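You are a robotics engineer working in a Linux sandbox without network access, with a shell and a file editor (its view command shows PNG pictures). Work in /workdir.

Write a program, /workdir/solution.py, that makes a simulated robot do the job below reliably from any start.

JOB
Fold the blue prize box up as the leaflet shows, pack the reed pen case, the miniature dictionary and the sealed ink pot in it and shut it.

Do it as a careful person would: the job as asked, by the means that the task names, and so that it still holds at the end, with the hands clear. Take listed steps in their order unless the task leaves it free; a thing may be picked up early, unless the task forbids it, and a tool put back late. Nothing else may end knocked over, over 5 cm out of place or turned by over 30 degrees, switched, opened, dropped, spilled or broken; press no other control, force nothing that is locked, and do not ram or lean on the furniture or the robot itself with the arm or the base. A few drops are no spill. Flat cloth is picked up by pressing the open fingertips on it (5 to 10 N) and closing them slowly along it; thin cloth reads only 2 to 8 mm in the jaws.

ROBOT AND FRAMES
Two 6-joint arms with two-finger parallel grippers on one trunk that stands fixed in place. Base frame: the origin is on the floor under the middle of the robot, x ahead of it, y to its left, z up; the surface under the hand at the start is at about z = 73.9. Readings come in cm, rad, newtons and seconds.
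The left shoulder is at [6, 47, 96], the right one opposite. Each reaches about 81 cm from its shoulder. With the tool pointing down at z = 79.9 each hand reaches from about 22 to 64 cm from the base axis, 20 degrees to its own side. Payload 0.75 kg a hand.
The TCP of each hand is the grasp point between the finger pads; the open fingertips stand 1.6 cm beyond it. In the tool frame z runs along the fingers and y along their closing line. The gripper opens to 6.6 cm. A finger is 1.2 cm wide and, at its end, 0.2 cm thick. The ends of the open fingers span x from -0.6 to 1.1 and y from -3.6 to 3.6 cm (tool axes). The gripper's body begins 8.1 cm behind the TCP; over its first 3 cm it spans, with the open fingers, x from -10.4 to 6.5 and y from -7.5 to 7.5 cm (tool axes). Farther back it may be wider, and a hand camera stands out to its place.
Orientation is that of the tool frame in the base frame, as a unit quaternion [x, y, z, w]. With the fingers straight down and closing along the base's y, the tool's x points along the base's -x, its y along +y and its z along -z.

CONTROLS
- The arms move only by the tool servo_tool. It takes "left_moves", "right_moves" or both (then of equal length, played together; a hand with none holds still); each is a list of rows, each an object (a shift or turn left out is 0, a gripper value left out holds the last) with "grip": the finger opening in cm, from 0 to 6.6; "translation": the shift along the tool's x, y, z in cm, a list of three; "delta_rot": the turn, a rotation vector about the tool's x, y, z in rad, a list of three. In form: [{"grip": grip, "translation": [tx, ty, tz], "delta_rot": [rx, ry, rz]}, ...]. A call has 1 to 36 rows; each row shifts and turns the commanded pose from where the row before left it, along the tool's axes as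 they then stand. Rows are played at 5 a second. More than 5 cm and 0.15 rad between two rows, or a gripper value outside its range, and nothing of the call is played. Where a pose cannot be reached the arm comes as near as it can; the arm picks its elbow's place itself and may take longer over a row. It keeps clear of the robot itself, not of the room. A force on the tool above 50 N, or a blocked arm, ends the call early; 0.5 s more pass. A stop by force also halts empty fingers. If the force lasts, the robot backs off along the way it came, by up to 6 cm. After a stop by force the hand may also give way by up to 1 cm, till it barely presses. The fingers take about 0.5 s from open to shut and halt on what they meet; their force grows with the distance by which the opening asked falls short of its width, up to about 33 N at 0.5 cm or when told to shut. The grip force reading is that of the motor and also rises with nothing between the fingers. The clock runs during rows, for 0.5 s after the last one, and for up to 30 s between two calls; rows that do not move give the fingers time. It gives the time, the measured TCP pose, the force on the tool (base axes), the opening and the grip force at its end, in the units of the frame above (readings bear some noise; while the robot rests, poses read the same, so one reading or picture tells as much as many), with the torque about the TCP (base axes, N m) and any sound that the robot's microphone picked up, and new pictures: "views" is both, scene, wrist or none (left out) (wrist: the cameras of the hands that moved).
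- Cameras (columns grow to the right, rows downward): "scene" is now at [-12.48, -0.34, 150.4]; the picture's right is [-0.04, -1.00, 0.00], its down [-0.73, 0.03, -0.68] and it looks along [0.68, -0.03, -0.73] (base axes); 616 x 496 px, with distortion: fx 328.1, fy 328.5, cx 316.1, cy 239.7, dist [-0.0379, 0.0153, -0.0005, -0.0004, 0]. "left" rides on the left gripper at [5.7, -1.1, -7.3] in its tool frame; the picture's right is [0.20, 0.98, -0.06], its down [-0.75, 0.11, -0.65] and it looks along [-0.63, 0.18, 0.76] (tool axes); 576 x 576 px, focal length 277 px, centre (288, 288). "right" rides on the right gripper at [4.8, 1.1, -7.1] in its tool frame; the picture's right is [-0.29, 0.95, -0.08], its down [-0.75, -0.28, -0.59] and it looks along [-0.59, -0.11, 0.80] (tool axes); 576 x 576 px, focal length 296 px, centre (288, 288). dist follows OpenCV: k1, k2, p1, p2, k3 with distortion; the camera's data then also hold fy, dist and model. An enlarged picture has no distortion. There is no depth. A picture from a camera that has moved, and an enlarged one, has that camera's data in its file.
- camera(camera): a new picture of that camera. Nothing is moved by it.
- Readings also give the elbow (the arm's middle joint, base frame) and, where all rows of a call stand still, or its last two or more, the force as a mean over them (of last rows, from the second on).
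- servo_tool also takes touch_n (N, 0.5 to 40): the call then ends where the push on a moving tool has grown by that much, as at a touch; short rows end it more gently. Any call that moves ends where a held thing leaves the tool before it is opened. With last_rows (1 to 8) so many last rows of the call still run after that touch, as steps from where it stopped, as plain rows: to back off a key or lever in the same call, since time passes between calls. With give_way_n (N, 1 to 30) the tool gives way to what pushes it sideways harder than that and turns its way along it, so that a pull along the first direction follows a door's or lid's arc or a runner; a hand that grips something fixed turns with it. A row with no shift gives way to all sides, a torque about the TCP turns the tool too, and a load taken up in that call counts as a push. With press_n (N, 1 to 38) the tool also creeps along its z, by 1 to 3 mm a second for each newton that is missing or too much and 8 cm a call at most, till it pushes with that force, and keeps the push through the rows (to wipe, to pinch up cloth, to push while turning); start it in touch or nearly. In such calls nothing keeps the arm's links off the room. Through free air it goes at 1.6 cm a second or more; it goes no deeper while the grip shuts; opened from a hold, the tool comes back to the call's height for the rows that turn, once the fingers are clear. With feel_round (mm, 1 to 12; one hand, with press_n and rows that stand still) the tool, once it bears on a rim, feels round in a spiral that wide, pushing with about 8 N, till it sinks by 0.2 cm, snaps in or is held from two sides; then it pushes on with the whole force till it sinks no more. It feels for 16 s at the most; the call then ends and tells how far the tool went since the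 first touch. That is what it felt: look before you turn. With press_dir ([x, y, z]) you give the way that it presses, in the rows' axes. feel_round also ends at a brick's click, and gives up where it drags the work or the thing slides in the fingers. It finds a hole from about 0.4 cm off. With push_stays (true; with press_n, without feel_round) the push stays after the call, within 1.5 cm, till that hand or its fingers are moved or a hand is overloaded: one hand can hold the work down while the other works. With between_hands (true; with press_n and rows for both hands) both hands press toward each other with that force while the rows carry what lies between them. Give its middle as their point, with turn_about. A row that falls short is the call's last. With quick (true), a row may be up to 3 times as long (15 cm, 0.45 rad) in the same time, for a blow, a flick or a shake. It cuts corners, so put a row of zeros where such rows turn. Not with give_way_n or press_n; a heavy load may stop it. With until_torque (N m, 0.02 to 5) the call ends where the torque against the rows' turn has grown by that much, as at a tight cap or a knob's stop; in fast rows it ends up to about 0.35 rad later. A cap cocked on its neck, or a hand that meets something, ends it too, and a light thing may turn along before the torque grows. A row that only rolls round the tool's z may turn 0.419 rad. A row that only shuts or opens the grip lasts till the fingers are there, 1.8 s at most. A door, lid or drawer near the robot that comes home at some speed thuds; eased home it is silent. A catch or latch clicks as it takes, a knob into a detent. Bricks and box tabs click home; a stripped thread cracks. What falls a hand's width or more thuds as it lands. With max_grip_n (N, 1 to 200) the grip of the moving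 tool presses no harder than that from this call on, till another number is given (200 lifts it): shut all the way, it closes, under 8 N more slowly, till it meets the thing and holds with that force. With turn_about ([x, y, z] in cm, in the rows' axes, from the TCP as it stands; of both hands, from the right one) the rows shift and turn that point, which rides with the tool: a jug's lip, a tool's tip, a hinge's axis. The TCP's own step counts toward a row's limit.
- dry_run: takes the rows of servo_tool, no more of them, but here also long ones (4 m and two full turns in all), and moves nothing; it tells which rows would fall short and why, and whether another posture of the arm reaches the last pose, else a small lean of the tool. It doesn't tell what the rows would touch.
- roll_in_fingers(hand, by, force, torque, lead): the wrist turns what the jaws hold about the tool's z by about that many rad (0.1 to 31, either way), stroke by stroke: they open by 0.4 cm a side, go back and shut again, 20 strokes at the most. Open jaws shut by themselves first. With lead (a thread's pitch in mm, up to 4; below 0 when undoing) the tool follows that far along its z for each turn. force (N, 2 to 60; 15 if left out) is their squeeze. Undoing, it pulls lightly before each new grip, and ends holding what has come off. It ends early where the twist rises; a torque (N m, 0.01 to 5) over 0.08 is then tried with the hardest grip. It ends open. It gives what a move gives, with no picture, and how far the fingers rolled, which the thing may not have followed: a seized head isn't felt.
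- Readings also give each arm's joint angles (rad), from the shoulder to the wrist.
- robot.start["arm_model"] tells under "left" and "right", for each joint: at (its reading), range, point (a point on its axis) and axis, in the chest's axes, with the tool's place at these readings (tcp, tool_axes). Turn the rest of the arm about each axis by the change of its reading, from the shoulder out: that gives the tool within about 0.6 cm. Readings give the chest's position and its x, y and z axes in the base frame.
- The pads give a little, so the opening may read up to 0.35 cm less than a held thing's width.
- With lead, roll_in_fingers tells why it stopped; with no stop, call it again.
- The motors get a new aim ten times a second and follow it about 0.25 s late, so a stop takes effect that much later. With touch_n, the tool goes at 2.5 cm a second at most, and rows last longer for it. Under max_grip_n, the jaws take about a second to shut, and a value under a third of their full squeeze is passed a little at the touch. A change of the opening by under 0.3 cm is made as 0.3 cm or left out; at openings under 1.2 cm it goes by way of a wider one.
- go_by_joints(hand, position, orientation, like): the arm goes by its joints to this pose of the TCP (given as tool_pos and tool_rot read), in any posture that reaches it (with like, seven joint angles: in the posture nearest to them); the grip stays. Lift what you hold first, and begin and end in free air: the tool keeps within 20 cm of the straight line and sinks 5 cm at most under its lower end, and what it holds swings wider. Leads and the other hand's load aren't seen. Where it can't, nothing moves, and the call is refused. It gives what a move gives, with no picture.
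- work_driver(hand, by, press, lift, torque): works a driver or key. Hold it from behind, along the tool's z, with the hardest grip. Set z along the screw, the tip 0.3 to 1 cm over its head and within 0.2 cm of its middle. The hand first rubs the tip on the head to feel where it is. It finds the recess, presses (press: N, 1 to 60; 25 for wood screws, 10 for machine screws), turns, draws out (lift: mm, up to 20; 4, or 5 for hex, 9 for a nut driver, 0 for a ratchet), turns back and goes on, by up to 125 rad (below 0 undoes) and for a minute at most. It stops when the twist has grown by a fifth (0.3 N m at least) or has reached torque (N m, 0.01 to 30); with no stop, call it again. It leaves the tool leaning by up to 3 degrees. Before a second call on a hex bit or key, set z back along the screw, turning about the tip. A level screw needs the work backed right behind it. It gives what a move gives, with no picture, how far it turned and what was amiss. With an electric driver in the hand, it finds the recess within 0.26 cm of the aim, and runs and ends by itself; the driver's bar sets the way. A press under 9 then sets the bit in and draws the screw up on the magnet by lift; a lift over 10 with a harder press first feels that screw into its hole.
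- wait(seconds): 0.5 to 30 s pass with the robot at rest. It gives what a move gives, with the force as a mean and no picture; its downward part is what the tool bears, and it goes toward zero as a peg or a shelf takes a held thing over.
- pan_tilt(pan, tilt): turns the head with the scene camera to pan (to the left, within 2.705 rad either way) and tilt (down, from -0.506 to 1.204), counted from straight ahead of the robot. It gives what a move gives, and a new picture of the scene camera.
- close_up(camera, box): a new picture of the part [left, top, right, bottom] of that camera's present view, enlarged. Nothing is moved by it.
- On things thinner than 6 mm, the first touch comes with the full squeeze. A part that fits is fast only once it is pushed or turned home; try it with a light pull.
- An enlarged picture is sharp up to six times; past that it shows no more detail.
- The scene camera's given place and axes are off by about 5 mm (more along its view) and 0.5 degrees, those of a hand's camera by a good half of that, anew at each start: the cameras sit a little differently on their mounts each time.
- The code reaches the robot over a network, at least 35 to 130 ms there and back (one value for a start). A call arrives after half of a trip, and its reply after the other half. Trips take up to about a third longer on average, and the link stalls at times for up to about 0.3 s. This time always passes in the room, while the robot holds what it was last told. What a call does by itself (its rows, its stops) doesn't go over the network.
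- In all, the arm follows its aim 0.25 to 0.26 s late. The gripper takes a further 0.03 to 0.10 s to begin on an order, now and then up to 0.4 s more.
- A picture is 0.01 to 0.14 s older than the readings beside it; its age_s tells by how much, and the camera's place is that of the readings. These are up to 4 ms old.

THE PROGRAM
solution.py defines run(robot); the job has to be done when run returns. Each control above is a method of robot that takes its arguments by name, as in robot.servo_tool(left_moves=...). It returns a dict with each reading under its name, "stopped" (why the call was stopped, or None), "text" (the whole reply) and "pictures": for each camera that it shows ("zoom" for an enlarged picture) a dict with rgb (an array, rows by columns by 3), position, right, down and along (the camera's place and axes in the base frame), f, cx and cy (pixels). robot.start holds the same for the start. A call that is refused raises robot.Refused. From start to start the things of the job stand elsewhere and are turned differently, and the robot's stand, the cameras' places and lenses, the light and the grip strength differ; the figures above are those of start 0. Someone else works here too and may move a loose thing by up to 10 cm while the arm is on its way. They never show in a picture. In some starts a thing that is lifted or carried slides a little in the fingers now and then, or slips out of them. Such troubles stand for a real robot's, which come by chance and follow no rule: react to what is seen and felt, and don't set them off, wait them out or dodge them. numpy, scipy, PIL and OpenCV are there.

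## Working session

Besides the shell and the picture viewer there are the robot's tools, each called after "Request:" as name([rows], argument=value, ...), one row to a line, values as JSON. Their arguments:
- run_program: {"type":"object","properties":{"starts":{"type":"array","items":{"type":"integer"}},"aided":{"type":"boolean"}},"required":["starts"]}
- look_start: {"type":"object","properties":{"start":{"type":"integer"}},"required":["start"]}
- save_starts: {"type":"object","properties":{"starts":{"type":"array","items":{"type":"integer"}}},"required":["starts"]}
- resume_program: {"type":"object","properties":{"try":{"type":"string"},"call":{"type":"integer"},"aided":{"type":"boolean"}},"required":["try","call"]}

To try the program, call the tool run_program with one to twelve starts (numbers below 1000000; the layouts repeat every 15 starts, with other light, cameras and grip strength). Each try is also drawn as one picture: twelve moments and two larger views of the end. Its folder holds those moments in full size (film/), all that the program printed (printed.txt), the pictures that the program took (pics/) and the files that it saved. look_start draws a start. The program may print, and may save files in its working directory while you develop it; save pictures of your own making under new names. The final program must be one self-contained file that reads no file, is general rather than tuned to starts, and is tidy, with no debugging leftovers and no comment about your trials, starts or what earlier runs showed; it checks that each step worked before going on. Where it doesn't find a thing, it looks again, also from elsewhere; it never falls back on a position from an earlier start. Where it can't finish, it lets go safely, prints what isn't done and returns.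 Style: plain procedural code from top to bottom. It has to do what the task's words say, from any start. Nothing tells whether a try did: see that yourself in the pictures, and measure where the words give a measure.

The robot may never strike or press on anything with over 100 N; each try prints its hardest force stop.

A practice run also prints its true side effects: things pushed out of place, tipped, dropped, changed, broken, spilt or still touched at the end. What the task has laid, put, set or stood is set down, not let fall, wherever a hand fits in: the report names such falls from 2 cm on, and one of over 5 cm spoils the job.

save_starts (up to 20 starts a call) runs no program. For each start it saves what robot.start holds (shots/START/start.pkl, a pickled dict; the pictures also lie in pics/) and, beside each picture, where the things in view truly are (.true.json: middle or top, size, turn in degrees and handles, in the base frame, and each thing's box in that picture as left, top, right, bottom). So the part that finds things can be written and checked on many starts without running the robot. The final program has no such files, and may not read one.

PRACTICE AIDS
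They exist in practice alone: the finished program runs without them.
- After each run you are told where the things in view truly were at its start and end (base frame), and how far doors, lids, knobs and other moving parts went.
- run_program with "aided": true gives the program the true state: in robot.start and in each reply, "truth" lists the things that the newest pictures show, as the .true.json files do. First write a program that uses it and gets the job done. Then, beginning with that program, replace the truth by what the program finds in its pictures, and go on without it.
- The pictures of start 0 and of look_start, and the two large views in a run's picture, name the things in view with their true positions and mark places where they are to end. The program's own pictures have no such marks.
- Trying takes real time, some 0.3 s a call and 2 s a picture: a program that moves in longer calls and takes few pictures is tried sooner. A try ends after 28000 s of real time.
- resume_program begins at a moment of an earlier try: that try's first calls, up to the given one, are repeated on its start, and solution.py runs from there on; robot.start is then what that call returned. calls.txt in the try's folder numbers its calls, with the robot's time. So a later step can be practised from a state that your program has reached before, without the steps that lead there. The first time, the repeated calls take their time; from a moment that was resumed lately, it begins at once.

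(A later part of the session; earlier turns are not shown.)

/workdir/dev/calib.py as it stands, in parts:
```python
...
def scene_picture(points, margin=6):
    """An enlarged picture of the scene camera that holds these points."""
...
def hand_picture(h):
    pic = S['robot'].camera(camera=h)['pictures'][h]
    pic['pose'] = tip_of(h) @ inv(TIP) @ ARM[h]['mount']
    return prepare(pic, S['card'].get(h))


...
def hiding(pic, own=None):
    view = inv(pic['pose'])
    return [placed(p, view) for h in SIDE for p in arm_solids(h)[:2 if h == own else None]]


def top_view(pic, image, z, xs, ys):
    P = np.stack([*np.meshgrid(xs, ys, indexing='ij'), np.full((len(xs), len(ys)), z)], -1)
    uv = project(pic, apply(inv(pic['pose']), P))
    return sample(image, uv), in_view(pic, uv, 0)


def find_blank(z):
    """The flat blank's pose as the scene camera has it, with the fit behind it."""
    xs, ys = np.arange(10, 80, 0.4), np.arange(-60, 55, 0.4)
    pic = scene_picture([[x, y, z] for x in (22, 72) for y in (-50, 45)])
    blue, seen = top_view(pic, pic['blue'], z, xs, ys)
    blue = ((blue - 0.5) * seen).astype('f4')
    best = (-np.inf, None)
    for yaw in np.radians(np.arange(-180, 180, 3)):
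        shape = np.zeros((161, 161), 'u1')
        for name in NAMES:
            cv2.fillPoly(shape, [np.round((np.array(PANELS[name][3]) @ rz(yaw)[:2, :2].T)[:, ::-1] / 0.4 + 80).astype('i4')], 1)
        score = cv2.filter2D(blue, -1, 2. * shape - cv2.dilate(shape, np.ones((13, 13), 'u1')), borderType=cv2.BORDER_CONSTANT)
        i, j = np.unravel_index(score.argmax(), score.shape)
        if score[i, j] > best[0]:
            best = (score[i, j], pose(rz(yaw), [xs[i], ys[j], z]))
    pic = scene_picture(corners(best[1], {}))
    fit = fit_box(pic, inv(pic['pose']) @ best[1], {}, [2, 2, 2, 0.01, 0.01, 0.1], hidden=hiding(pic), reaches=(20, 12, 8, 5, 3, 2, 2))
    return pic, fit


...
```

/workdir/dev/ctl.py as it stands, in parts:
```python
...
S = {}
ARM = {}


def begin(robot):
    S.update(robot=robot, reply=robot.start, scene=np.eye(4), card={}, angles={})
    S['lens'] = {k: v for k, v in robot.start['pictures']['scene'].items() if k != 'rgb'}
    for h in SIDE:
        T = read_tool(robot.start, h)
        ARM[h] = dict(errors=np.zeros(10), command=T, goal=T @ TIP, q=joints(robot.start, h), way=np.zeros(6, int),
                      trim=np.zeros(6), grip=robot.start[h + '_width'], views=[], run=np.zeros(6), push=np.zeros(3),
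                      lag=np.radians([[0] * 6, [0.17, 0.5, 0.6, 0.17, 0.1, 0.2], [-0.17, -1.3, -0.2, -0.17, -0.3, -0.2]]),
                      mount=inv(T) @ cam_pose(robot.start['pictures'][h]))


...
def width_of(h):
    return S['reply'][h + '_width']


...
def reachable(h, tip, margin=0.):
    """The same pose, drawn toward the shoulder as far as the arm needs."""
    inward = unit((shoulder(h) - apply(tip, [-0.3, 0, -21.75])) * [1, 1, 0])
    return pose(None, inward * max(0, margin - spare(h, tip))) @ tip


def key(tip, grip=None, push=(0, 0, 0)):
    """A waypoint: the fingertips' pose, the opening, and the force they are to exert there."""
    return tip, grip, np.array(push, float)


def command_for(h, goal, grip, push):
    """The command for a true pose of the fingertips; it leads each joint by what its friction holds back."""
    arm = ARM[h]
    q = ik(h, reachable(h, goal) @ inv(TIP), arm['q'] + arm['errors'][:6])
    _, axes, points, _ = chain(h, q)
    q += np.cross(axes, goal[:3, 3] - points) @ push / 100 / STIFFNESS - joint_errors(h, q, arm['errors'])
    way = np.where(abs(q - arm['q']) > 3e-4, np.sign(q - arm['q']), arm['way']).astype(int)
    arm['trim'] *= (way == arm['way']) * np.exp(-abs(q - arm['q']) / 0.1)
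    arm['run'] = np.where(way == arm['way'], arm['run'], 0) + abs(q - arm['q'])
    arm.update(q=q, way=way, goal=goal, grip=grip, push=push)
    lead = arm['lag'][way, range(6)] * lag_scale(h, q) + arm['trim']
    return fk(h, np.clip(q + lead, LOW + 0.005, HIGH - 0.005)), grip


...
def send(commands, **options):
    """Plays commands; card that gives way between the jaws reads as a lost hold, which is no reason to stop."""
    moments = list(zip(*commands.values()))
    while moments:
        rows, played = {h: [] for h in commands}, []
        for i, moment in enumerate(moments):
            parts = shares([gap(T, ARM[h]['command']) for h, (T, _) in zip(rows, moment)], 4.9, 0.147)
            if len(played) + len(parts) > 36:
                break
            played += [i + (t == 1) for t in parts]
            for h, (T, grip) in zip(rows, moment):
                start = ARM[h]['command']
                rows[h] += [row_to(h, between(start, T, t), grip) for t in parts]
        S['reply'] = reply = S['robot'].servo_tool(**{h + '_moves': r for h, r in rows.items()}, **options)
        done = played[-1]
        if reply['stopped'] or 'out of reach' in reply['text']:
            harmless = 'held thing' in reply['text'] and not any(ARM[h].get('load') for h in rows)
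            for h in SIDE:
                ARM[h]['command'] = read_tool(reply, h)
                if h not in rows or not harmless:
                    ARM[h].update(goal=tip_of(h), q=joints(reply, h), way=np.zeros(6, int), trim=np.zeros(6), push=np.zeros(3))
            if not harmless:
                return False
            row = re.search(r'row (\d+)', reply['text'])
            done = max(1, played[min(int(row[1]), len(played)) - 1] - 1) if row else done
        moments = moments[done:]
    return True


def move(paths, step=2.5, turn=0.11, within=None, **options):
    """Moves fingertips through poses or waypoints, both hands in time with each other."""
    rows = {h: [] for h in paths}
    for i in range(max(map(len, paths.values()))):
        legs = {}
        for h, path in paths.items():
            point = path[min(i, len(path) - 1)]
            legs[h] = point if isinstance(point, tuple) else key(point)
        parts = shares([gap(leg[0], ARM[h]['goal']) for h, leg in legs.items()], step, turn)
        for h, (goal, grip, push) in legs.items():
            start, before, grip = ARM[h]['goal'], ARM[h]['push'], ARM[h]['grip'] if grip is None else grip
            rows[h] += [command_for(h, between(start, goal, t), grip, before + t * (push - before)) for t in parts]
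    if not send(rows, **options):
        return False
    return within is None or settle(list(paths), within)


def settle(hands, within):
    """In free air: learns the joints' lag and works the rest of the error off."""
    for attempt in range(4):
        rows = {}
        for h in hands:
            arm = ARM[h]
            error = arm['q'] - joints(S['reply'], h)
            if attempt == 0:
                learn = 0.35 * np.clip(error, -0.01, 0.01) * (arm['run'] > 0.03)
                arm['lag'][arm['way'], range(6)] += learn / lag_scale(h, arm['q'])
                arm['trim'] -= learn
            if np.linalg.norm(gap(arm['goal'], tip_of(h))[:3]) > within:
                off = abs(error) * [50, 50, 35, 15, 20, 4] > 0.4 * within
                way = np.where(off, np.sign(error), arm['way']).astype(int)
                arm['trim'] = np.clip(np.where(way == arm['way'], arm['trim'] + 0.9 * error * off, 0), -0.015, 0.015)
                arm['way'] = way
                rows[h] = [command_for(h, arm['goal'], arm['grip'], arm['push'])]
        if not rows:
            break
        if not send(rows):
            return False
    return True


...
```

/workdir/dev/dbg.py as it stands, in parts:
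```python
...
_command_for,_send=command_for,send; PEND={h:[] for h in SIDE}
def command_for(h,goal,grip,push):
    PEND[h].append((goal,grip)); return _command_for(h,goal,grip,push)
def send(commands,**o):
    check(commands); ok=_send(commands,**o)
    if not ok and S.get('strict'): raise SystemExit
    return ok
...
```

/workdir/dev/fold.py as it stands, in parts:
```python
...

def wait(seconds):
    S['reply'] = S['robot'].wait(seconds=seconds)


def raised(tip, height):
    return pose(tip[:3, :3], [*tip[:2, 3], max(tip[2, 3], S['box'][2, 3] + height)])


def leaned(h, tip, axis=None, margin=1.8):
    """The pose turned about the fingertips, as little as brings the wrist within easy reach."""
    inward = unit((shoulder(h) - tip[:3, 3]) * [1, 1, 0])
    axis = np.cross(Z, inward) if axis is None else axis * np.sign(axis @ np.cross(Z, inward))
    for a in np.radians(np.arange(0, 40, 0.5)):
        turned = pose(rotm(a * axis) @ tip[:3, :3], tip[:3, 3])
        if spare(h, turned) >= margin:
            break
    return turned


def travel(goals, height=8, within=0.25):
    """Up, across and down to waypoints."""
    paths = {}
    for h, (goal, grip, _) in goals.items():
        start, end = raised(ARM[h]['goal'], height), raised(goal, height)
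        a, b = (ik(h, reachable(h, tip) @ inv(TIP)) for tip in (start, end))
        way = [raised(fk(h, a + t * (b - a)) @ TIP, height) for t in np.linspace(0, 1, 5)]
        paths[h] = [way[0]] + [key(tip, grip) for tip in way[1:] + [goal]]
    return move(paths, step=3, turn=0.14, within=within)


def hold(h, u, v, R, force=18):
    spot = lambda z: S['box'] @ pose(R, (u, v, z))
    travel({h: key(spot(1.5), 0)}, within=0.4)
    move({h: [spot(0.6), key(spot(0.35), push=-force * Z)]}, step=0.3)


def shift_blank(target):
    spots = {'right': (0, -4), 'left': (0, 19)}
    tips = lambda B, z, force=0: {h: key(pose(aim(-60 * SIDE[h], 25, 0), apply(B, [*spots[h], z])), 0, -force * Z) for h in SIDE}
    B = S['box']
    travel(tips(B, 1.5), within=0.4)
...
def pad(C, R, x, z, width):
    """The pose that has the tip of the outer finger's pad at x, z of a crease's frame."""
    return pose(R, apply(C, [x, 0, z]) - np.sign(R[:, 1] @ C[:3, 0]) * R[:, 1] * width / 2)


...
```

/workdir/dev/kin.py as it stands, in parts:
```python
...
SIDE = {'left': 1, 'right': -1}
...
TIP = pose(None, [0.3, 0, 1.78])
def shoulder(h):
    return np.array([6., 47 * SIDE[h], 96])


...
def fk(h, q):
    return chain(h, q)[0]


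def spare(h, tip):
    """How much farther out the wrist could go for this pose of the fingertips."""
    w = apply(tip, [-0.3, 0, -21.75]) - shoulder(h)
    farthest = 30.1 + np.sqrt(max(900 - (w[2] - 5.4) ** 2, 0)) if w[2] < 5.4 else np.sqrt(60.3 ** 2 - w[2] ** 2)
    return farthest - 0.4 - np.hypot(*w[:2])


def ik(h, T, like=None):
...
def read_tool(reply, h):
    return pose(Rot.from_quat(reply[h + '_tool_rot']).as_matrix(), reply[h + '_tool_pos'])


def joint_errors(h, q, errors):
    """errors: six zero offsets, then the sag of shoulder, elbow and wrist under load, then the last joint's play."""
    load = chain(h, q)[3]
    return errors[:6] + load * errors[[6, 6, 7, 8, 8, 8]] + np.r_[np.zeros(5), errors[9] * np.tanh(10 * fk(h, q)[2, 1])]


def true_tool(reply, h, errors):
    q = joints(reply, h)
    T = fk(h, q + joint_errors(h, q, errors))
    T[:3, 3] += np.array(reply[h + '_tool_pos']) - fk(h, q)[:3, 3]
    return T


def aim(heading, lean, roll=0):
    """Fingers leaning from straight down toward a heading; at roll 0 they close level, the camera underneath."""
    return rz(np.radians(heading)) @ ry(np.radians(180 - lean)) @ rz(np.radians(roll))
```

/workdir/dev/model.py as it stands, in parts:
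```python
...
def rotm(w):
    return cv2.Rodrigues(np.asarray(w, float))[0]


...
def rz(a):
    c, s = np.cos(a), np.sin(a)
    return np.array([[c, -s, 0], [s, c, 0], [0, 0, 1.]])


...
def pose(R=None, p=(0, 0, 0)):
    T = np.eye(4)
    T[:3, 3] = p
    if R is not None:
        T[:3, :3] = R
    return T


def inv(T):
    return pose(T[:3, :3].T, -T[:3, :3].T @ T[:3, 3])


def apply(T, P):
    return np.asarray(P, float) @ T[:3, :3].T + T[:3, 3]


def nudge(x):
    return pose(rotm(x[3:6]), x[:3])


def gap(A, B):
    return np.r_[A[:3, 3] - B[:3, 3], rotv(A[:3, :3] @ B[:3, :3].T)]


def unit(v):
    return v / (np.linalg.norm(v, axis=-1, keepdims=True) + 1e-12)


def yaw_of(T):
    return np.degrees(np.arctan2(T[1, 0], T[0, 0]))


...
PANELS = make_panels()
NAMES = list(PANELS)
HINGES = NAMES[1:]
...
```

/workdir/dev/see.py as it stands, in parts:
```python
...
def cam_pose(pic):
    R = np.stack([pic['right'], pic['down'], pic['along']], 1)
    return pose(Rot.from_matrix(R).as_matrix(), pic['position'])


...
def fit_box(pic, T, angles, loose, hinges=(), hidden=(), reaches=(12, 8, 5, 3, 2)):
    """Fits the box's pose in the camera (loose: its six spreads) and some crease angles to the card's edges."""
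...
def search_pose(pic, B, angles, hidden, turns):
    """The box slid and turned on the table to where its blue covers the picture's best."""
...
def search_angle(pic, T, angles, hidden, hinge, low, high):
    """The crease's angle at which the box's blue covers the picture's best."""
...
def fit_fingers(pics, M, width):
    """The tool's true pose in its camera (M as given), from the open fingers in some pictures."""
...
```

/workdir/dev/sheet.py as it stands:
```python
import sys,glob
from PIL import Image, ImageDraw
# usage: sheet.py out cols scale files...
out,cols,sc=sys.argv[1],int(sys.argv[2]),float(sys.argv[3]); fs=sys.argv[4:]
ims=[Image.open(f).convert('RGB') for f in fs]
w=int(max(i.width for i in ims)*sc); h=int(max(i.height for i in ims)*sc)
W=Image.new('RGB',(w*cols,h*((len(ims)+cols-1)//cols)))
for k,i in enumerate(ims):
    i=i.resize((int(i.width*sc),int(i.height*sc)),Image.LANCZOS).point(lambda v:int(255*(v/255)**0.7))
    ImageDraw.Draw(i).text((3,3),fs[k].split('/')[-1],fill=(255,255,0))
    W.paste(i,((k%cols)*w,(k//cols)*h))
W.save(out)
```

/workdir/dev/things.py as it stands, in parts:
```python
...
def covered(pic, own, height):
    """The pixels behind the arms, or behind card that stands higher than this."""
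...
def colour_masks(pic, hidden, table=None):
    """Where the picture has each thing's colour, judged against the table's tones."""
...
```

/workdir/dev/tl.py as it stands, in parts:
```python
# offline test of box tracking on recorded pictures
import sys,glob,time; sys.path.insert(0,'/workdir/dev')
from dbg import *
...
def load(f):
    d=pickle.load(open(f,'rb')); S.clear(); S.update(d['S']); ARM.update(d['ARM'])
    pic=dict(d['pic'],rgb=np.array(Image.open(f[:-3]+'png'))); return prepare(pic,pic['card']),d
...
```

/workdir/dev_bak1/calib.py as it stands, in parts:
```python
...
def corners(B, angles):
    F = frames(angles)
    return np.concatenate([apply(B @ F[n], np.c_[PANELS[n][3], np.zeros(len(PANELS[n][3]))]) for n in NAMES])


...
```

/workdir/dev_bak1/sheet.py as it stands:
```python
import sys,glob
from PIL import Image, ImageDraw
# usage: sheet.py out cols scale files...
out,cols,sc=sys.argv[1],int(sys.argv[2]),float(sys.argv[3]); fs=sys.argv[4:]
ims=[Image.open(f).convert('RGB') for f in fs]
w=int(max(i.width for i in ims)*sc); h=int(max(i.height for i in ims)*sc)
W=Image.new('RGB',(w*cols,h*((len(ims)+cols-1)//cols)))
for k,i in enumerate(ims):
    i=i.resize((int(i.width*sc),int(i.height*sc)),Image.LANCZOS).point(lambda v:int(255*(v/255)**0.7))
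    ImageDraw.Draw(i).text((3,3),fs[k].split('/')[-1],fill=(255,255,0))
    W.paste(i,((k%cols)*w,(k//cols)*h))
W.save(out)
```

```bash
cd /workdir && for r in 030 035 037; do echo "## $r"; cat runs/${r}_start0/printed.txt | cut -c1-170; done; cat dev/e9.py dev/e10.py
```

```text
## 030
   CHECK 64 {'hands': -0.3}
    right goal [-2.79 -3.2   1.88] at [-2.78 -2.97  2.53] F [-9.6, -8.1, 11.3] w 6.59
    right goal [-2.79 -3.2   1.88] at [-2.53 -3.04  2.29] F [-1.2, -1.7, 19.4] w 6.59
held #68 t130 far=17 near=147 near_be=-31 near_fe=-31 [40.5, -8.6, 74.0] 0.0 
free #70 t132 near=87 near_be=-14 near_fe=-14 [40.5, -8.6, 74.0] 0.0 
    right goal [ 2.79 -3.2   1.88] at [ 3.47 -3.11  2.63] F [4.1, 1.1, 7.5] w 6.59
    right goal [ 2.79 -3.2   1.88] at [ 3.02 -3.15  2.19] F [7.4, 1.7, 14.1] w 6.59
held #81 t153 far=145 far_be=-25 far_fe=-25 [40.3, -8.6, 74.0] -1.0 
free #83 t155 far=86 far_be=-10 far_fe=-10 [40.3, -8.6, 74.0] -1.0 
CKPT b 83 t 155.2
held #90 t179 near_fe=146 [40.3, -8.6, 74.0] -1.0 
free #92 t182 near=85 near_fe=87 [40.3, -8.6, 74.0] -1.0 
held #100 t206 far_fe=149 [40.2, -8.6, 74.0] -1.0 
free #102 t210 far=82 far_fe=87 [40.2, -8.6, 74.0] -1.0 
hold #107 t218  [39.6, -8.1, 74.0] 0.0 
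held #115 t242 near=90 near_be=145 [39.6, -8.1, 74.1] 0.0 
free #117 t245 near=84 near_be=86 [39.6, -8.1, 74.0] 0.0 
held #123 t268 far=88 far_be=148 [39.6, -8.2, 74.1] 0.0 
free #125 t271 far=84 far_be=87 [39.6, -8.2, 74.0] 0.0 
ears #128 t277  [39.2, -8.6, 74.0] -1.0 
CKPT c 128 t 277.0
   start inner 4.9
rolled #135 t296 inner=45 top=11 [39.8, -7.9, 74.0] -1.0 
free #138 t299 inner=19 top=1 [39.9, -5.6, 74.0] 0.0 
hold #142 t308  [39.9, -5.6, 74.0] 0.0 
CKPT d 142 t 308.4
held #150 t331 far_fe=91 front=91 inner=46 near_fe=91 top=21 [39.9, -5.6, 74.0] 0.0 
free #152 t333 far_fe=87 front=52 inner=25 near_fe=86 top=10 [39.9, -5.6, 74.0] 0.0 
CKPT e 152 t 333.2
    right goal [ 0.   -5.12  4.52] at [ 0.08 -5.7   3.92] F [-6.1, -9.3, 6.5] w 4.18
flat #155 t340 far_fe=108 front=92 inner=48 near_fe=109 top=45 [39.9, -5.6, 74.0] 0.0 
    right goal [ 0.   -5.1   2.76] at [ 0.19 -5.36  4.  ] F [-15.5, -16.6, 24.5] w 3.46
roll #157 t343 inner=50 top=49 [39.9, -5.6, 74.0] 0.0 
    right goal [ 0.   -5.6   1.85] at [ 0.26 -5.31  4.01] F [-14.2, -14.4, 30.2] w 2.7
roll #159 t345 far_fe=103 inner=76 near_fe=104 top=35 [39.9, -5.5, 74.0] 0.0 
   CHECK 160 {'hands': -0.2}
    right goal [-0.   -6.42  1.32] at [ 0.45 -6.01  3.6 ] F [-4.4, -2.4, 19.2] w 1.44
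roll #161 t347 far=86 far_fe=92 inner=110 near=86 near_fe=92 top=37 [40.0, -5.5, 74.0] 0.0 
    right goal [-0.15 -6.41  1.32] at [ 0.41 -6.14  3.6 ] F [-5.5, -5.2, 18.0] w 1.12
squeezed #163 t348 far_fe=90 inner=124 near_fe=90 top=33 [40.1, -5.5, 74.0] 1.0 
free #165 t351 far_fe=87 front=53 inner=68 near_fe=87 top=24 [40.1, -5.5, 74.0] 1.0 
front #168 t359  [39.2, -4.6, 74.0] 0.0 
CKPT f 168 t 358.9
## 035
   [155 346s] stopped in row 17 (right hand): the held thing left the tool; the commanded pose is now the measured one
    right goal [ 0.   -6.19  1.63] at [ 0.12 -6.11  2.22] F [4.1, 3.7, 0.2] w 1.48
roll #157 t347 far=88 far_fe=90 front=89 inner=105 near=88 near_fe=90 top=60 [39.9, -5.6, 74.0] 0.0 
    right goal [ 0.   -6.32  2.17] at [-0.21 -6.49  2.17] F [5.2, 6.4, 0.0] w 0.9
squeezed #159 t349 front=90 inner=118 top=62 [39.6, -5.8, 74.0] 0.0 
CKPT p 160 t 353.1
    right goal [ 0.35 -6.12  2.12] at [ 0.3  -6.05  2.15] F [-7.3, -6.5, 7.1] w 0.86
rocked #162 t355 inner=111 top=69 [39.8, -5.5, 74.0] -1.0 
    right goal [ 0.22 -6.42  2.07] at [ 0.18 -6.36  2.13] F [-6.2, -7.9, 7.8] w 0.9
rocked #164 t357 inner=106 top=74 [39.8, -5.5, 74.0] -1.0 
   [165 359s] heard: click, click
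    right goal [ 0.22 -6.5   2.04] at [ 0.26 -6.37  2.08] F [-5.5, -6.9, 8.2] w 1.04
rocked #166 t359 inner=101 top=79 [39.9, -5.4, 74.0] -1.0 
    right goal [ 0.12 -6.67  2.03] at [ 0.19 -6.54  2.03] F [-6.2, -8.3, 7.4] w 1.22
rocked #168 t361  [39.9, -5.4, 74.0] -1.0 
free #171 t369  [39.9, -5.4, 74.0] -1.0 
front #174 t375  [39.9, -5.4, 74.0] -1.0 
CKPT f 174 t 375.2
## 037
   [155 346s] stopped in row 17 (right hand): the held thing left the tool; the commanded pose is now the measured one
    right goal [ 0.   -6.19  1.63] at [ 0.12 -6.22  1.93] F [9.0, 3.5, -2.4] w 1.12
roll #157 t346 far=88 far_fe=90 front=89 inner=102 near=88 near_fe=90 top=71 [39.9, -5.6, 74.0] 0.0 
    right goal [ 0.   -6.32  1.88] at [-0.02 -6.4   2.12] F [8.1, 8.0, -0.1] w 0.94
squeezed #159 t348 inner=115 top=65 [39.8, -5.7, 74.0] 0.0 
CKPT p 160 t 351.8
   [161 356s] heard: click, click
    right goal [ 0.1  -6.35  1.75] at [ 0.29 -6.1   1.97] F [-5.8, -7.0, 9.5] w 1.12
rocked #162 t356 inner=100 top=80 [40.0, -5.3, 74.0] 0.0 
front #165 t362 top=79 [40.0, -5.3, 74.0] 0.0 
CKPT f 165 t 362.5
moved #172 t378  [39.3, -9.2, 74.0] -1.0 
   lean 0
   start flap 4.82
rolled #176 t394 flap=50 [39.6, -9.8, 74.0] -2.0 
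free #179 t397 flap=21 [39.7, -12.0, 74.0] -2.0 
   lean -15
   start far_wing 4.93
rolled #187 t417 far_wing=50 [39.5, -11.5, 74.0] -1.0 
free #190 t420 far_wing=22 [39.0, -11.8, 74.0] 1.0 
   lean 0
   start near_wing 4.9
rolled #198 t439 near_wing=52 [39.8, -12.3, 74.0] 1.0 
free #201 t442 near_wing=23 [41.1, -12.6, 74.0] -1.0 
hold #208 t456  [41.0, -12.7, 74.0] -1.0 
CKPT g 208 t 456.0
    left goal [ 3.06 19.5   1.45] at [ 4.39 19.51  2.79] F [11.4, -4.1, 3.2] w 6.59
    left goal [ 3.06 19.5   1.45] at [ 2.81 19.42  1.39] F [2.5, -2.5, 0.8] w 6.55
held #216 t474 far_wing=155 [41.0, -12.7, 74.0] -1.0 
free #218 t476 far_wing=88 [41.0, -12.7, 74.0] -1.0 
    left goal [-3.06 19.5   1.45] at [-3.33 19.36  1.61] F [-8.0, 7.2, 7.0] w 6.59
    left goal [-3.06 19.5   1.45] at [-3.07 19.38  1.52] F [1.2, -6.5, -3.9] w 6.59
held #226 t495 near_wing=149 [41.1, -12.8, 74.0] -1.0 
free #228 t497 near_wing=86 [41.1, -12.8, 74.0] -1.0 
   CHECK 232 {'hands': -0.1}
    left goal [ 0.   18.13  2.02] at [ 0.4  18.2   2.29] F [-5.6, 7.6, 5.5] w 6.59
    left goal [ 0.   18.13  2.02] at [ 0.01 18.15  1.9 ] F [1.4, 3.1, 5.4] w 6.59
held #237 t517 flap=161 [41.0, -12.9, 74.0] -1.0 
free #239 t519 flap=96 [41.0, -12.9, 74.0] -1.0 
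rims #242 t527  [40.6, -13.5, 74.0] -1.0 
CKPT h 242 t 527.1
def run(robot):
    restore(robot,BLOB)
    fold_side('far'); tlook('free')
    for name in ('near_fe','far_fe'):
        fold_ear('right',name); tlook('free')
    away('left'); hold('right',0,-11,aim(80,28,180),22); tlook('hold')
    for name in ('near_be','far_be'):
        fold_ear('left',name); tlook('free')
    away('right'); away('left'); tlook('ears'); ckpt('c')
def run(robot):
    restore(robot,BLOB)
    roll_front(); tlook('free'); away('right'); away('left'); tlook('front'); ckpt('f')
```

```bash
cd /workdir && sed -n '/^def run/,$p' runs/030_start0/solution.py | cut -c1-200 | grep -v BLOB=; python3 - <<'E'
import json,glob
for s in range(15):
    t=json.load(open(glob.glob('shots/%d/pics/000_scene.true.json'%s)[0]))
    t=t if isinstance(t,list) else t.get('things',t)
    o={}
    for x in t:
        n=x['name']
        if n in('blue prize box','reed pen case','miniature dictionary','sealed ink pot'):
            c=x.get('centre',x.get('middle')); o[n.split()[-1]]='(%.0f,%.0f,%.0f)'%(c[0],c[1],x.get('yaw',x.get('turn',0)))
    print(s,o)
E
python3 dev/sheet.py /tmp/a.png 3 0.8 runs/044_start0/s_275_pushed.png runs/044_start0/s_283_in.png runs/044_start0/s_297_end.png runs/043_start0/s_262_back.png runs/043_start0/s_267_half.png runs/043_start0/s_242_rims.png
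```

```text
def run(robot):
    restore(robot,BLOB)
    for name in ('near','far'):
        fold_side(name); tlook('free')
    ckpt('b')
    for name in ('near_fe','far_fe'):
        fold_ear('right',name); tlook('free')
    away('left'); hold('right',0,-11,aim(80,28,180),22); tlook('hold')
    for name in ('near_be','far_be'):
        fold_ear('left',name); tlook('free')
    away('right'); away('left'); tlook('ears'); ckpt('c')
    start_fold('right','inner',0,aim(0,0,0),4.12,roll=42); tlook('free')
    away('right'); hold('left',0,2.2,aim(-90,40,-90),22); tlook('hold'); ckpt('d')
    raise_front(); tlook('free'); ckpt('e')
    roll_front(); tlook('free'); away('right'); away('left'); tlook('front'); ckpt('f')

0 {'box': '(42,-12,2)', 'case': '(43,24,-2)', 'dictionary': '(56,-38,-62)', 'pot': '(36,-35,-133)'}
1 {'box': '(43,-15,-11)', 'case': '(53,30,-13)', 'dictionary': '(60,-39,-96)', 'pot': '(45,-38,-104)'}
2 {'box': '(45,-4,-10)', 'case': '(48,38,14)', 'dictionary': '(58,-28,-91)', 'pot': '(38,-31,-74)'}
3 {'box': '(44,-14,8)', 'case': '(47,26,26)', 'dictionary': '(60,-43,-70)', 'pot': '(43,-35,-120)'}
4 {'box': '(44,-12,26)', 'case': '(58,35,16)', 'dictionary': '(52,-32,-94)', 'pot': '(42,-38,-116)'}
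5 {'box': '(47,-11,5)', 'case': '(51,27,-39)', 'dictionary': '(52,-36,-123)', 'pot': '(40,-40,-124)'}
6 {'box': '(40,-6,4)', 'case': '(40,32,10)', 'dictionary': '(50,-36,-127)', 'pot': '(54,-26,-128)'}
7 {'box': '(44,-19,4)', 'case': '(47,19,10)', 'dictionary': '(54,-40,-66)', 'pot': '(45,-42,-88)'}
8 {'box': '(48,-10,17)', 'case': '(48,34,-17)', 'dictionary': '(67,-18,-54)', 'pot': '(55,-29,-79)'}
9 {'box': '(49,-8,4)', 'case': '(57,28,-32)', 'dictionary': '(57,-34,-91)', 'pot': '(31,-36,-85)'}
10 {'box': '(42,-16,-9)', 'case': '(52,20,-10)', 'dictionary': '(60,-36,-59)', 'pot': '(35,-35,-122)'}
11 {'box': '(39,-11,-1)', 'case': '(56,34,-16)', 'dictionary': '(53,-32,-119)', 'pot': '(36,-39,-78)'}
12 {'box': '(44,-20,-2)', 'case': '(56,28,-46)', 'dictionary': '(47,-40,-80)', 'pot': '(36,-39,-124)'}
13 {'box': '(38,-16,-1)', 'case': '(51,20,-26)', 'dictionary': '(45,-39,-111)', 'pot': '(32,-35,-62)'}
14 {'box': '(45,6,16)', 'case': '(38,48,-32)', 'dictionary': '(61,-5,-68)', 'pot': '(40,-21,-70)'}
```

View /tmp/a.png

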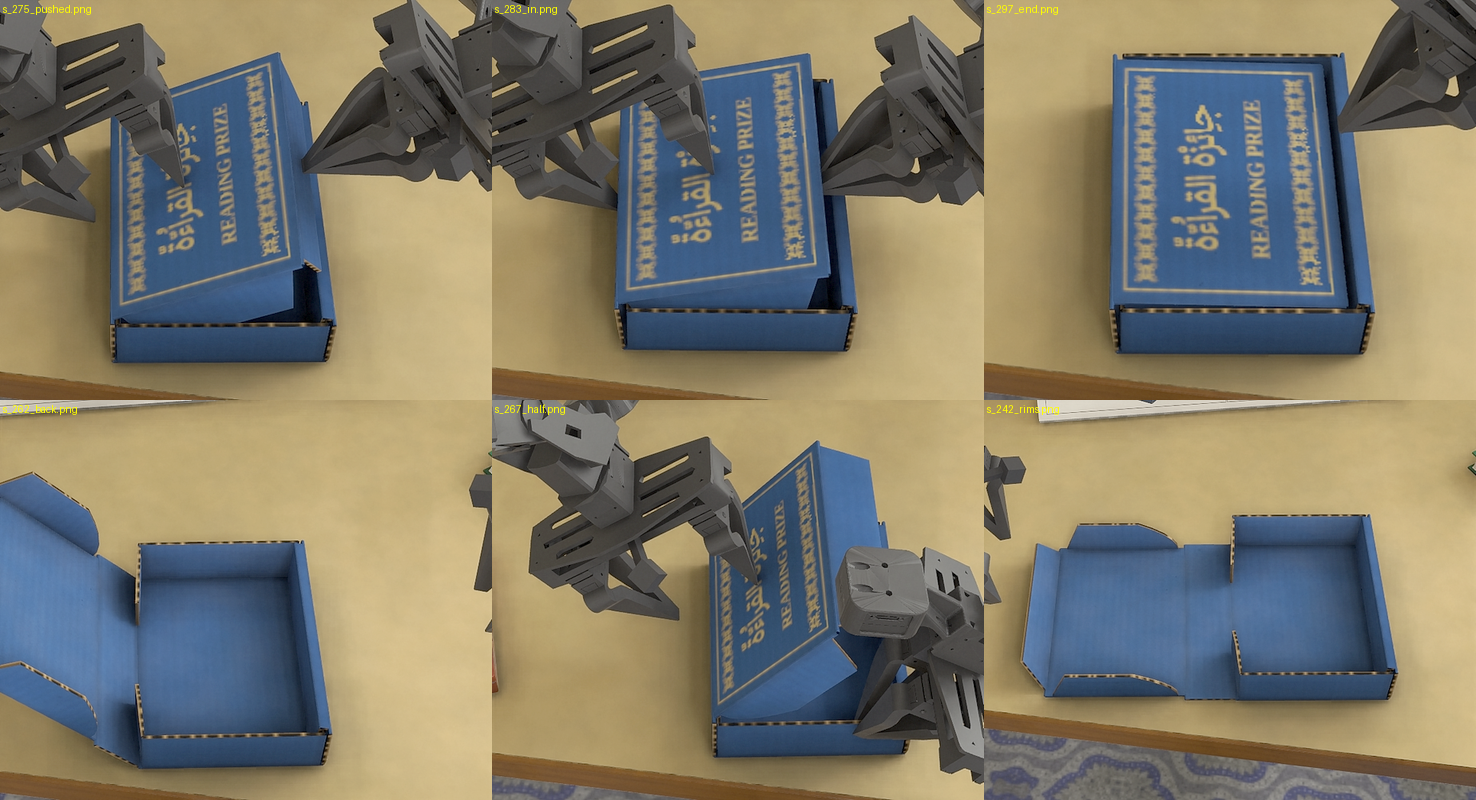

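```bash
cd /workdir && cp -r dev dev_bak2 && cat > /tmp/tm.py <<'E'
import sys; sys.path.insert(0,'/workdir/dev')
from tl import *
ims=[]
for s in (1,2,3,4,5,7,8,9,10,12,13,14):
    xs,ys=np.arange(75,18,-0.3),np.arange(58,-58,-0.3); im=np.zeros((len(xs),len(ys),3),'u1')
    fs=sorted(glob.glob('runs/045_start%d/s_*half.pkl'%s))
    for f in fs:
        pic,d=load(f); hid=covered(pic,None,80); m=colour_masks(pic,hid)['table']
        rgb=pic['rgb'].copy(); rgb[~m]=rgb[~m]//2+[0,0,0]; 
        t,seen=top_view(pic,rgb,S['box'][2,3],xs,ys); im[seen]=t[seen]
    t0=d['truth']; t1=pickle.load(open(sorted(glob.glob('runs/045_start%d/s_*hpot.pkl'%s))[0],'rb'))['truth']
    print(s,[np.round(np.subtract(t1[n]['centre'],t0[n]['centre']),1).tolist() for n in SIZES if np.abs(np.subtract(t1[n]['centre'],t0[n]['centre'])).max()>.2],end=' ')
    for x in range(20,80,10): im[int((75-x)/.3),::3]=255
    for y in range(-50,60,10): im[::3,int((58-y)/.3)]=255
    cv2.putText(im,str(s),(3,15),0,.5,(255,255,0)); ims.append(np.pad(im,((2,2),(2,2),(0,0))))
Image.fromarray(np.vstack([np.hstack(ims[i:i+3]) for i in range(0,12,3)])).save('/tmp/a.png')
E
python3 /tmp/tm.py
```

```text
1 [] 2 [] 3 [] 4 [] 5 [] 7 [] 8 [] 9 [] 10 [] 12 [] 13 [] 14 [] 
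```

View /tmp/a.png

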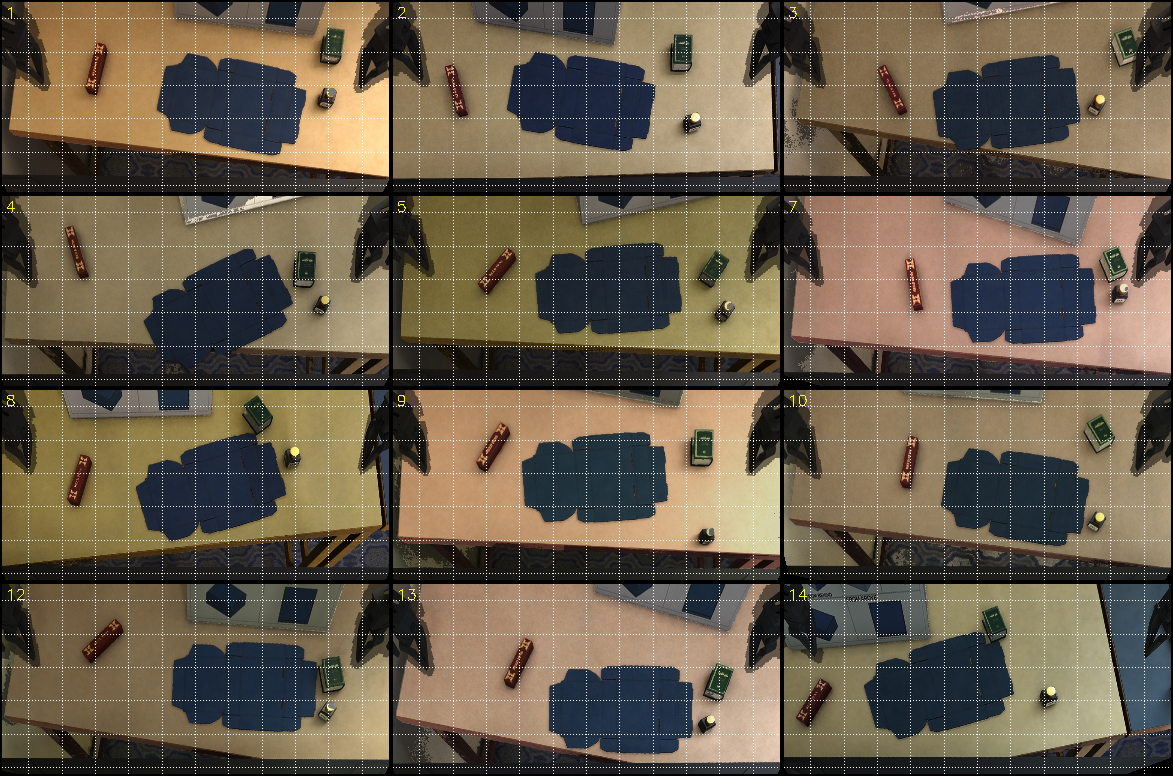

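```bash
cd /workdir && python3 - <<'E'
import re
s=open('dev/ctl.py').read()
s=s.replace("""    S.update(robot=robot, reply=robot.start, scene=np.eye(4), card={}, angles={})
    S['lens'] = {k: v for k, v in robot.start['pictures']['scene'].items() if k != 'rgb'}
""","""    S.update(robot=robot, reply=robot.start, scene=np.eye(4), card={}, angles=dict.fromkeys(HINGES, 0), things={})
""")
s=s.replace("""views=[], run=np.zeros(6), push=np.zeros(3),
""","""views=[], run=np.zeros(6), push=np.zeros(3), load=None, post=None,
""")
s=s.replace("""            harmless = 'held thing' in reply['text'] and not any(ARM[h].get('load') for h in rows)""","""            harmless = 'held thing' in reply['text'] and all(ARM[h]['load'] is None for h in rows)""")
s=s.replace("""trim=np.zeros(6), push=np.zeros(3))
            if not harmless:
                return False
""","""trim=np.zeros(6), push=np.zeros(3), post=None)
            if not harmless:
                raise RuntimeError(reply['stopped'] or 'a pose is out of reach')
""")
s=s.replace("""        moments = moments[done:]
    return True
""","""        moments = moments[done:]
""")
s=s.replace("""    if not send(rows, **options):
        return False
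    return within is None or settle(list(paths), within)
""","""    send(rows, **options)
    if within:
        settle(list(paths), within)
""")
s=s.replace("""        if not send(rows):
            return False
    return True
""","""        send(rows)
""")
s=s.replace("arm.update(q=q, way=way, goal=goal, grip=grip, push=push)","arm.update(q=q, way=way, goal=goal, grip=grip, push=push, post=None)")
s=s.replace('''def command_for(''','''def as_key(point):
    return point if isinstance(point, tuple) else key(point)


def command_for(''')
s=s.replace("""        legs = {}
        for h, path in paths.items():
            point = path[min(i, len(path) - 1)]
            legs[h] = point if isinstance(point, tuple) else key(point)
""","""        legs = {h: as_key(path[min(i, len(path) - 1)]) for h, path in paths.items()}
""")
s+='''def wait(seconds):
    S['reply'] = S['robot'].wait(seconds=seconds)


def raised(tip, height):
    return pose(tip[:3, :3], [*tip[:2, 3], max(tip[2, 3], S['box'][2, 3] + height)])


def leaned(h, tip, axis=None, margin=1.8):
    """The pose turned about the fingertips, as little as brings the wrist within easy reach."""
    inward = np.cross(Z, unit((shoulder(h) - tip[:3, 3]) * [1, 1, 0]))
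    axis = inward if axis is None else axis * (axis @ inward)
    for a in np.radians(np.arange(0, 32, 0.5)):
        turned = pose(rotm(a * axis) @ tip[:3, :3], tip[:3, 3])
        if spare(h, turned) >= margin:
            break
    return turned


def clear_height():
    return max(8, corners(np.eye(4), S['angles'])[:, 2].max() + 3)


def travel(goals, height=None, within=0.25):
    """Takes any push off, then goes up, across and down to waypoints."""
    paths, height = {}, height or clear_height()
    for h, (goal, grip, _) in goals.items():
        here, push = ARM[h]['goal'], ARM[h]['push']
        ease = [key(here, push=k * push) for k in (0.6, 0.3, 0, 0)] + [pose(None, Z) @ here] if push.any() else []
        a, b = (ik(h, reachable(h, raised(tip, height)) @ inv(TIP)) for tip in (here, goal))
        way = [raised(fk(h, a + t * (b - a)) @ TIP, height) for t in np.linspace(0, 1, 5)]
        paths[h] = ease + way[:1] + [key(tip, grip) for tip in way[1:] + [goal]]
    move(paths, step=3, turn=0.14, within=within)


def rest(hands=SIDE, place=RESTS[0]):
    x, y, z, heading = place
    goals = {h: key(pose(aim(heading * SIDE[h], 0), [x, y * SIDE[h], z]), 6.6) for h in hands if ARM[h]['post'] != place}
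    if goals:
        travel(goals, within=9)
    for h in hands:
        ARM[h]['post'] = place


'''
s=s.replace("ARM = {}\n","ARM = {}\nRESTS = ((29, 42, 100, 0), (38, 36, 108, -20), (26, 24, 104, -40))\n")
s=s.replace("things={})\n","things={})\n    S['box'] = pose(None, 74 * Z)\n",1)
open('dev/ctl.py','w').write(s)

s=open('dev/calib.py').read()
i=s.index('def find_blank(')
s=s[:i]+'''def level(T, z):
    return pose(rz(np.radians(yaw_of(T))), [*T[:2, 3], z])


def apart(A, B):
    """How far two poses on the table differ, counting a turn at 12 cm from the middle."""
    return np.linalg.norm(gap(A, B) * [1, 1, 0, 0, 0, 12])


def search_blank(z):
    """Where on the table the flat blank's outline covers the most blue."""
    xs, ys = np.arange(10, 80, 0.4), np.arange(-60, 55, 0.4)
    pic = scene_picture([[x, y, z] for x in (22, 72) for y in (-50, 45)])
    blue, seen = top_view(pic, pic['blue'], z, xs, ys)
    blue = ((blue - 0.5) * seen).astype('f4')
    best = (-np.inf, None)
    for yaw in np.radians(np.arange(-180, 180, 3)):
        shape = np.zeros((161, 161), 'u1')
        for name in NAMES:
            cv2.fillPoly(shape, [np.round((np.array(PANELS[name][3]) @ rz(yaw)[:2, :2].T)[:, ::-1] / 0.4 + 80).astype('i4')], 1)
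        score = cv2.filter2D(blue, -1, 2. * shape - cv2.dilate(shape, np.ones((13, 13), 'u1')), borderType=cv2.BORDER_CONSTANT)
        i, j = np.unravel_index(score.argmax(), score.shape)
        if score[i, j] > best[0]:
            best = (score[i, j], pose(rz(yaw), [xs[i], ys[j], z]))
    return best[1]


def find_blank():
    """Finds the flat blank, and levels the scene camera by it."""
    S['reply'] = S['robot'].pan_tilt(pan=0, tilt=0.86)
    S['lens'] = {k: v for k, v in S['reply']['pictures']['scene'].items() if k != 'rgb'}
    for place in RESTS:
        rest(place=place)
        B = search_blank(S['box'][2, 3])
        pic = scene_picture(corners(B, {}))
        fit = fit_box(pic, inv(pic['pose']) @ B, {}, [2, 2, 2, 0.01, 0.01, 0.1], hidden=hiding(pic), reaches=(20, 12, 8, 5, 3, 2, 2))
        if fit['share'] > 0.6:
            B = pic['pose'] @ fit['T']
            S['box'], S['card']['scene'] = level(B, B[2, 3]), pic['card']
            S['scene'] = S['box'] @ inv(B) @ S['scene']
            return True
    return False


def look(**ranges):
    """Finds the box anew, and the angles of the creases named, each within its range. Tells how far the box has moved."""
    before, loose = S['box'], [2, 2, 0.01, 0.001, 0.001, 0.1]
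    for margin, turn in ((14, 9), (55, 45), (14, 9), (110, 90), (14, 9)):
        pic = scene_picture(corners(S['box'], S['angles']), margin)
        hidden, angles = hiding(pic), S['angles']
        B = search_pose(pic, S['box'], angles, hidden, range(-turn, turn + 1, 3))
        fit = fit_box(pic, inv(pic['pose']) @ B, angles, loose, hidden=hidden, reaches=(12, 7, 4, 2))
        for name, (low, high) in ranges.items():
            angles = search_angle(pic, fit['T'], angles, hidden, name, low, high)
        fit = fit_box(pic, fit['T'], angles, loose, list(ranges), hidden, reaches=(8, 5, 3, 2, 2))
        if fit['share'] > 0.45:
            last, S['box'] = S['box'], level(pic['pose'] @ fit['T'], before[2, 3])
            if turn == 9 and apart(last, S['box']) < 4.5:
                S['angles'] = fit['angles']
                return apart(before, S['box'])
    raise RuntimeError('the box is not to be made out')


def view_weight(fit):
    """Square root of a fit's information, with some doubt added about where the camera stood."""
    C = inv(fit['T'])
    lever = np.eye(6)
    lever[:3, 3:] = np.cross(np.eye(3), C[:3, 3])
    doubt = np.linalg.inv(fit['info'] + 1e-3 * np.eye(6)) + lever @ np.diag([0.04] * 3 + [0.0015] * 3) ** 2 @ lever.T
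    return np.linalg.cholesky(np.linalg.inv(doubt)).T


def survey(h):
    """Views of the flat blank from several postures of an arm; they also show where its fingers are."""
    B, s, pics, views = S['box'], SIDE[h], [], []
    for heading, lean, roll, back, height in ((50, 5, 0, 4, 20), (5, 25, 40, 5, 14), (20, 20, -30, 8, 17), (60, 20, -55, 6, 13),
                                              (100, 35, -30, 12, 10), (95, 20, 50, 6, 16)):
        R = aim(-s * heading, lean, s * roll)
        ahead = unit((R @ ARM[h]['mount'][:3, 2]) * [1, 1, 0])
        move({h: [reachable(h, pose(R, apply(B, [0, 4, height]) - back * ahead), 1.5)] * 2}, step=3.5, within=9)
        pic = hand_picture(h)
        fit = fit_box(pic, inv(pic['pose']) @ B, {}, [5] * 3 + [0.1] * 3, hidden=hiding(pic, h), reaches=(60, 40, 25, 15, 8, 5, 3, 2))
        pics.append(pic)
        if fit['count'] > 50 and fit['share'] > 0.5:
            views.append((S['reply'], inv(S['scene']) @ B, fit['T'], view_weight(fit)))
    S['card'][h] = np.median([p['card'] for p in pics])
    ARM[h]['fingers'] = fit_fingers(pics, inv(cam_pose(pic)) @ read_tool(S['reply'], h), width_of(h))
    rest([h])
    return views


def solve_arms():
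    """Fits both arms' errors, their cameras' mounts and the scene camera's place to the views taken."""
    spread = np.r_[np.radians([1.6, 0.8, 1, 4, 2.2, 2, 0.03, 0.2, 0.4, 0.3]), [0.3] * 3, [0.005] * 3]

    def unpack(x):
        shift = S['box'] @ pose(rz(0.03 * x[3]), 1.5 * x[:3]) @ inv(S['box'])
        return shift, {h: x[4 + 16 * i:20 + 16 * i] * spread for i, h in enumerate(SIDE)}

    def misfit(x):
        shift, values = unpack(x)
        out = [x[:14], x[20:30]]
        for h, v in values.items():
            M, info = ARM[h]['fingers']
            out.append(np.linalg.cholesky(info).T @ v[10:])
            for reply, blank, seen, weight in ARM[h]['views']:
                camera = true_tool(reply, h, v[:10]) @ inv(M @ nudge(v[10:]))
                out.append(weight @ gap(inv(camera @ seen) @ shift @ S['scene'] @ blank, np.eye(4)))
        return np.concatenate(out)

    shift, values = unpack(least_squares(misfit, np.zeros(36), loss='soft_l1', f_scale=3, max_nfev=25, ftol=1e-3).x)
    S.update(box=shift @ S['box'], scene=shift @ S['scene'])
    for h, v in values.items():
        arm = ARM[h]
        arm.update(errors=v[:10], mount=inv(arm['fingers'][0] @ nudge(v[10:])), goal=fk(h, arm['q'] + joint_errors(h, arm['q'], v[:10])) @ TIP)


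def calibrate():
    rest()
    look()
    views = {h: survey(h) for h in SIDE}
    if look() > 0.3 or min(map(len, views.values())) < 4:
        return False
    for h in SIDE:
        ARM[h]['views'] += views[h]
    solve_arms()
    return True


'''
open('dev/calib.py','w').write(s)
E
```

```text
(no output)
```

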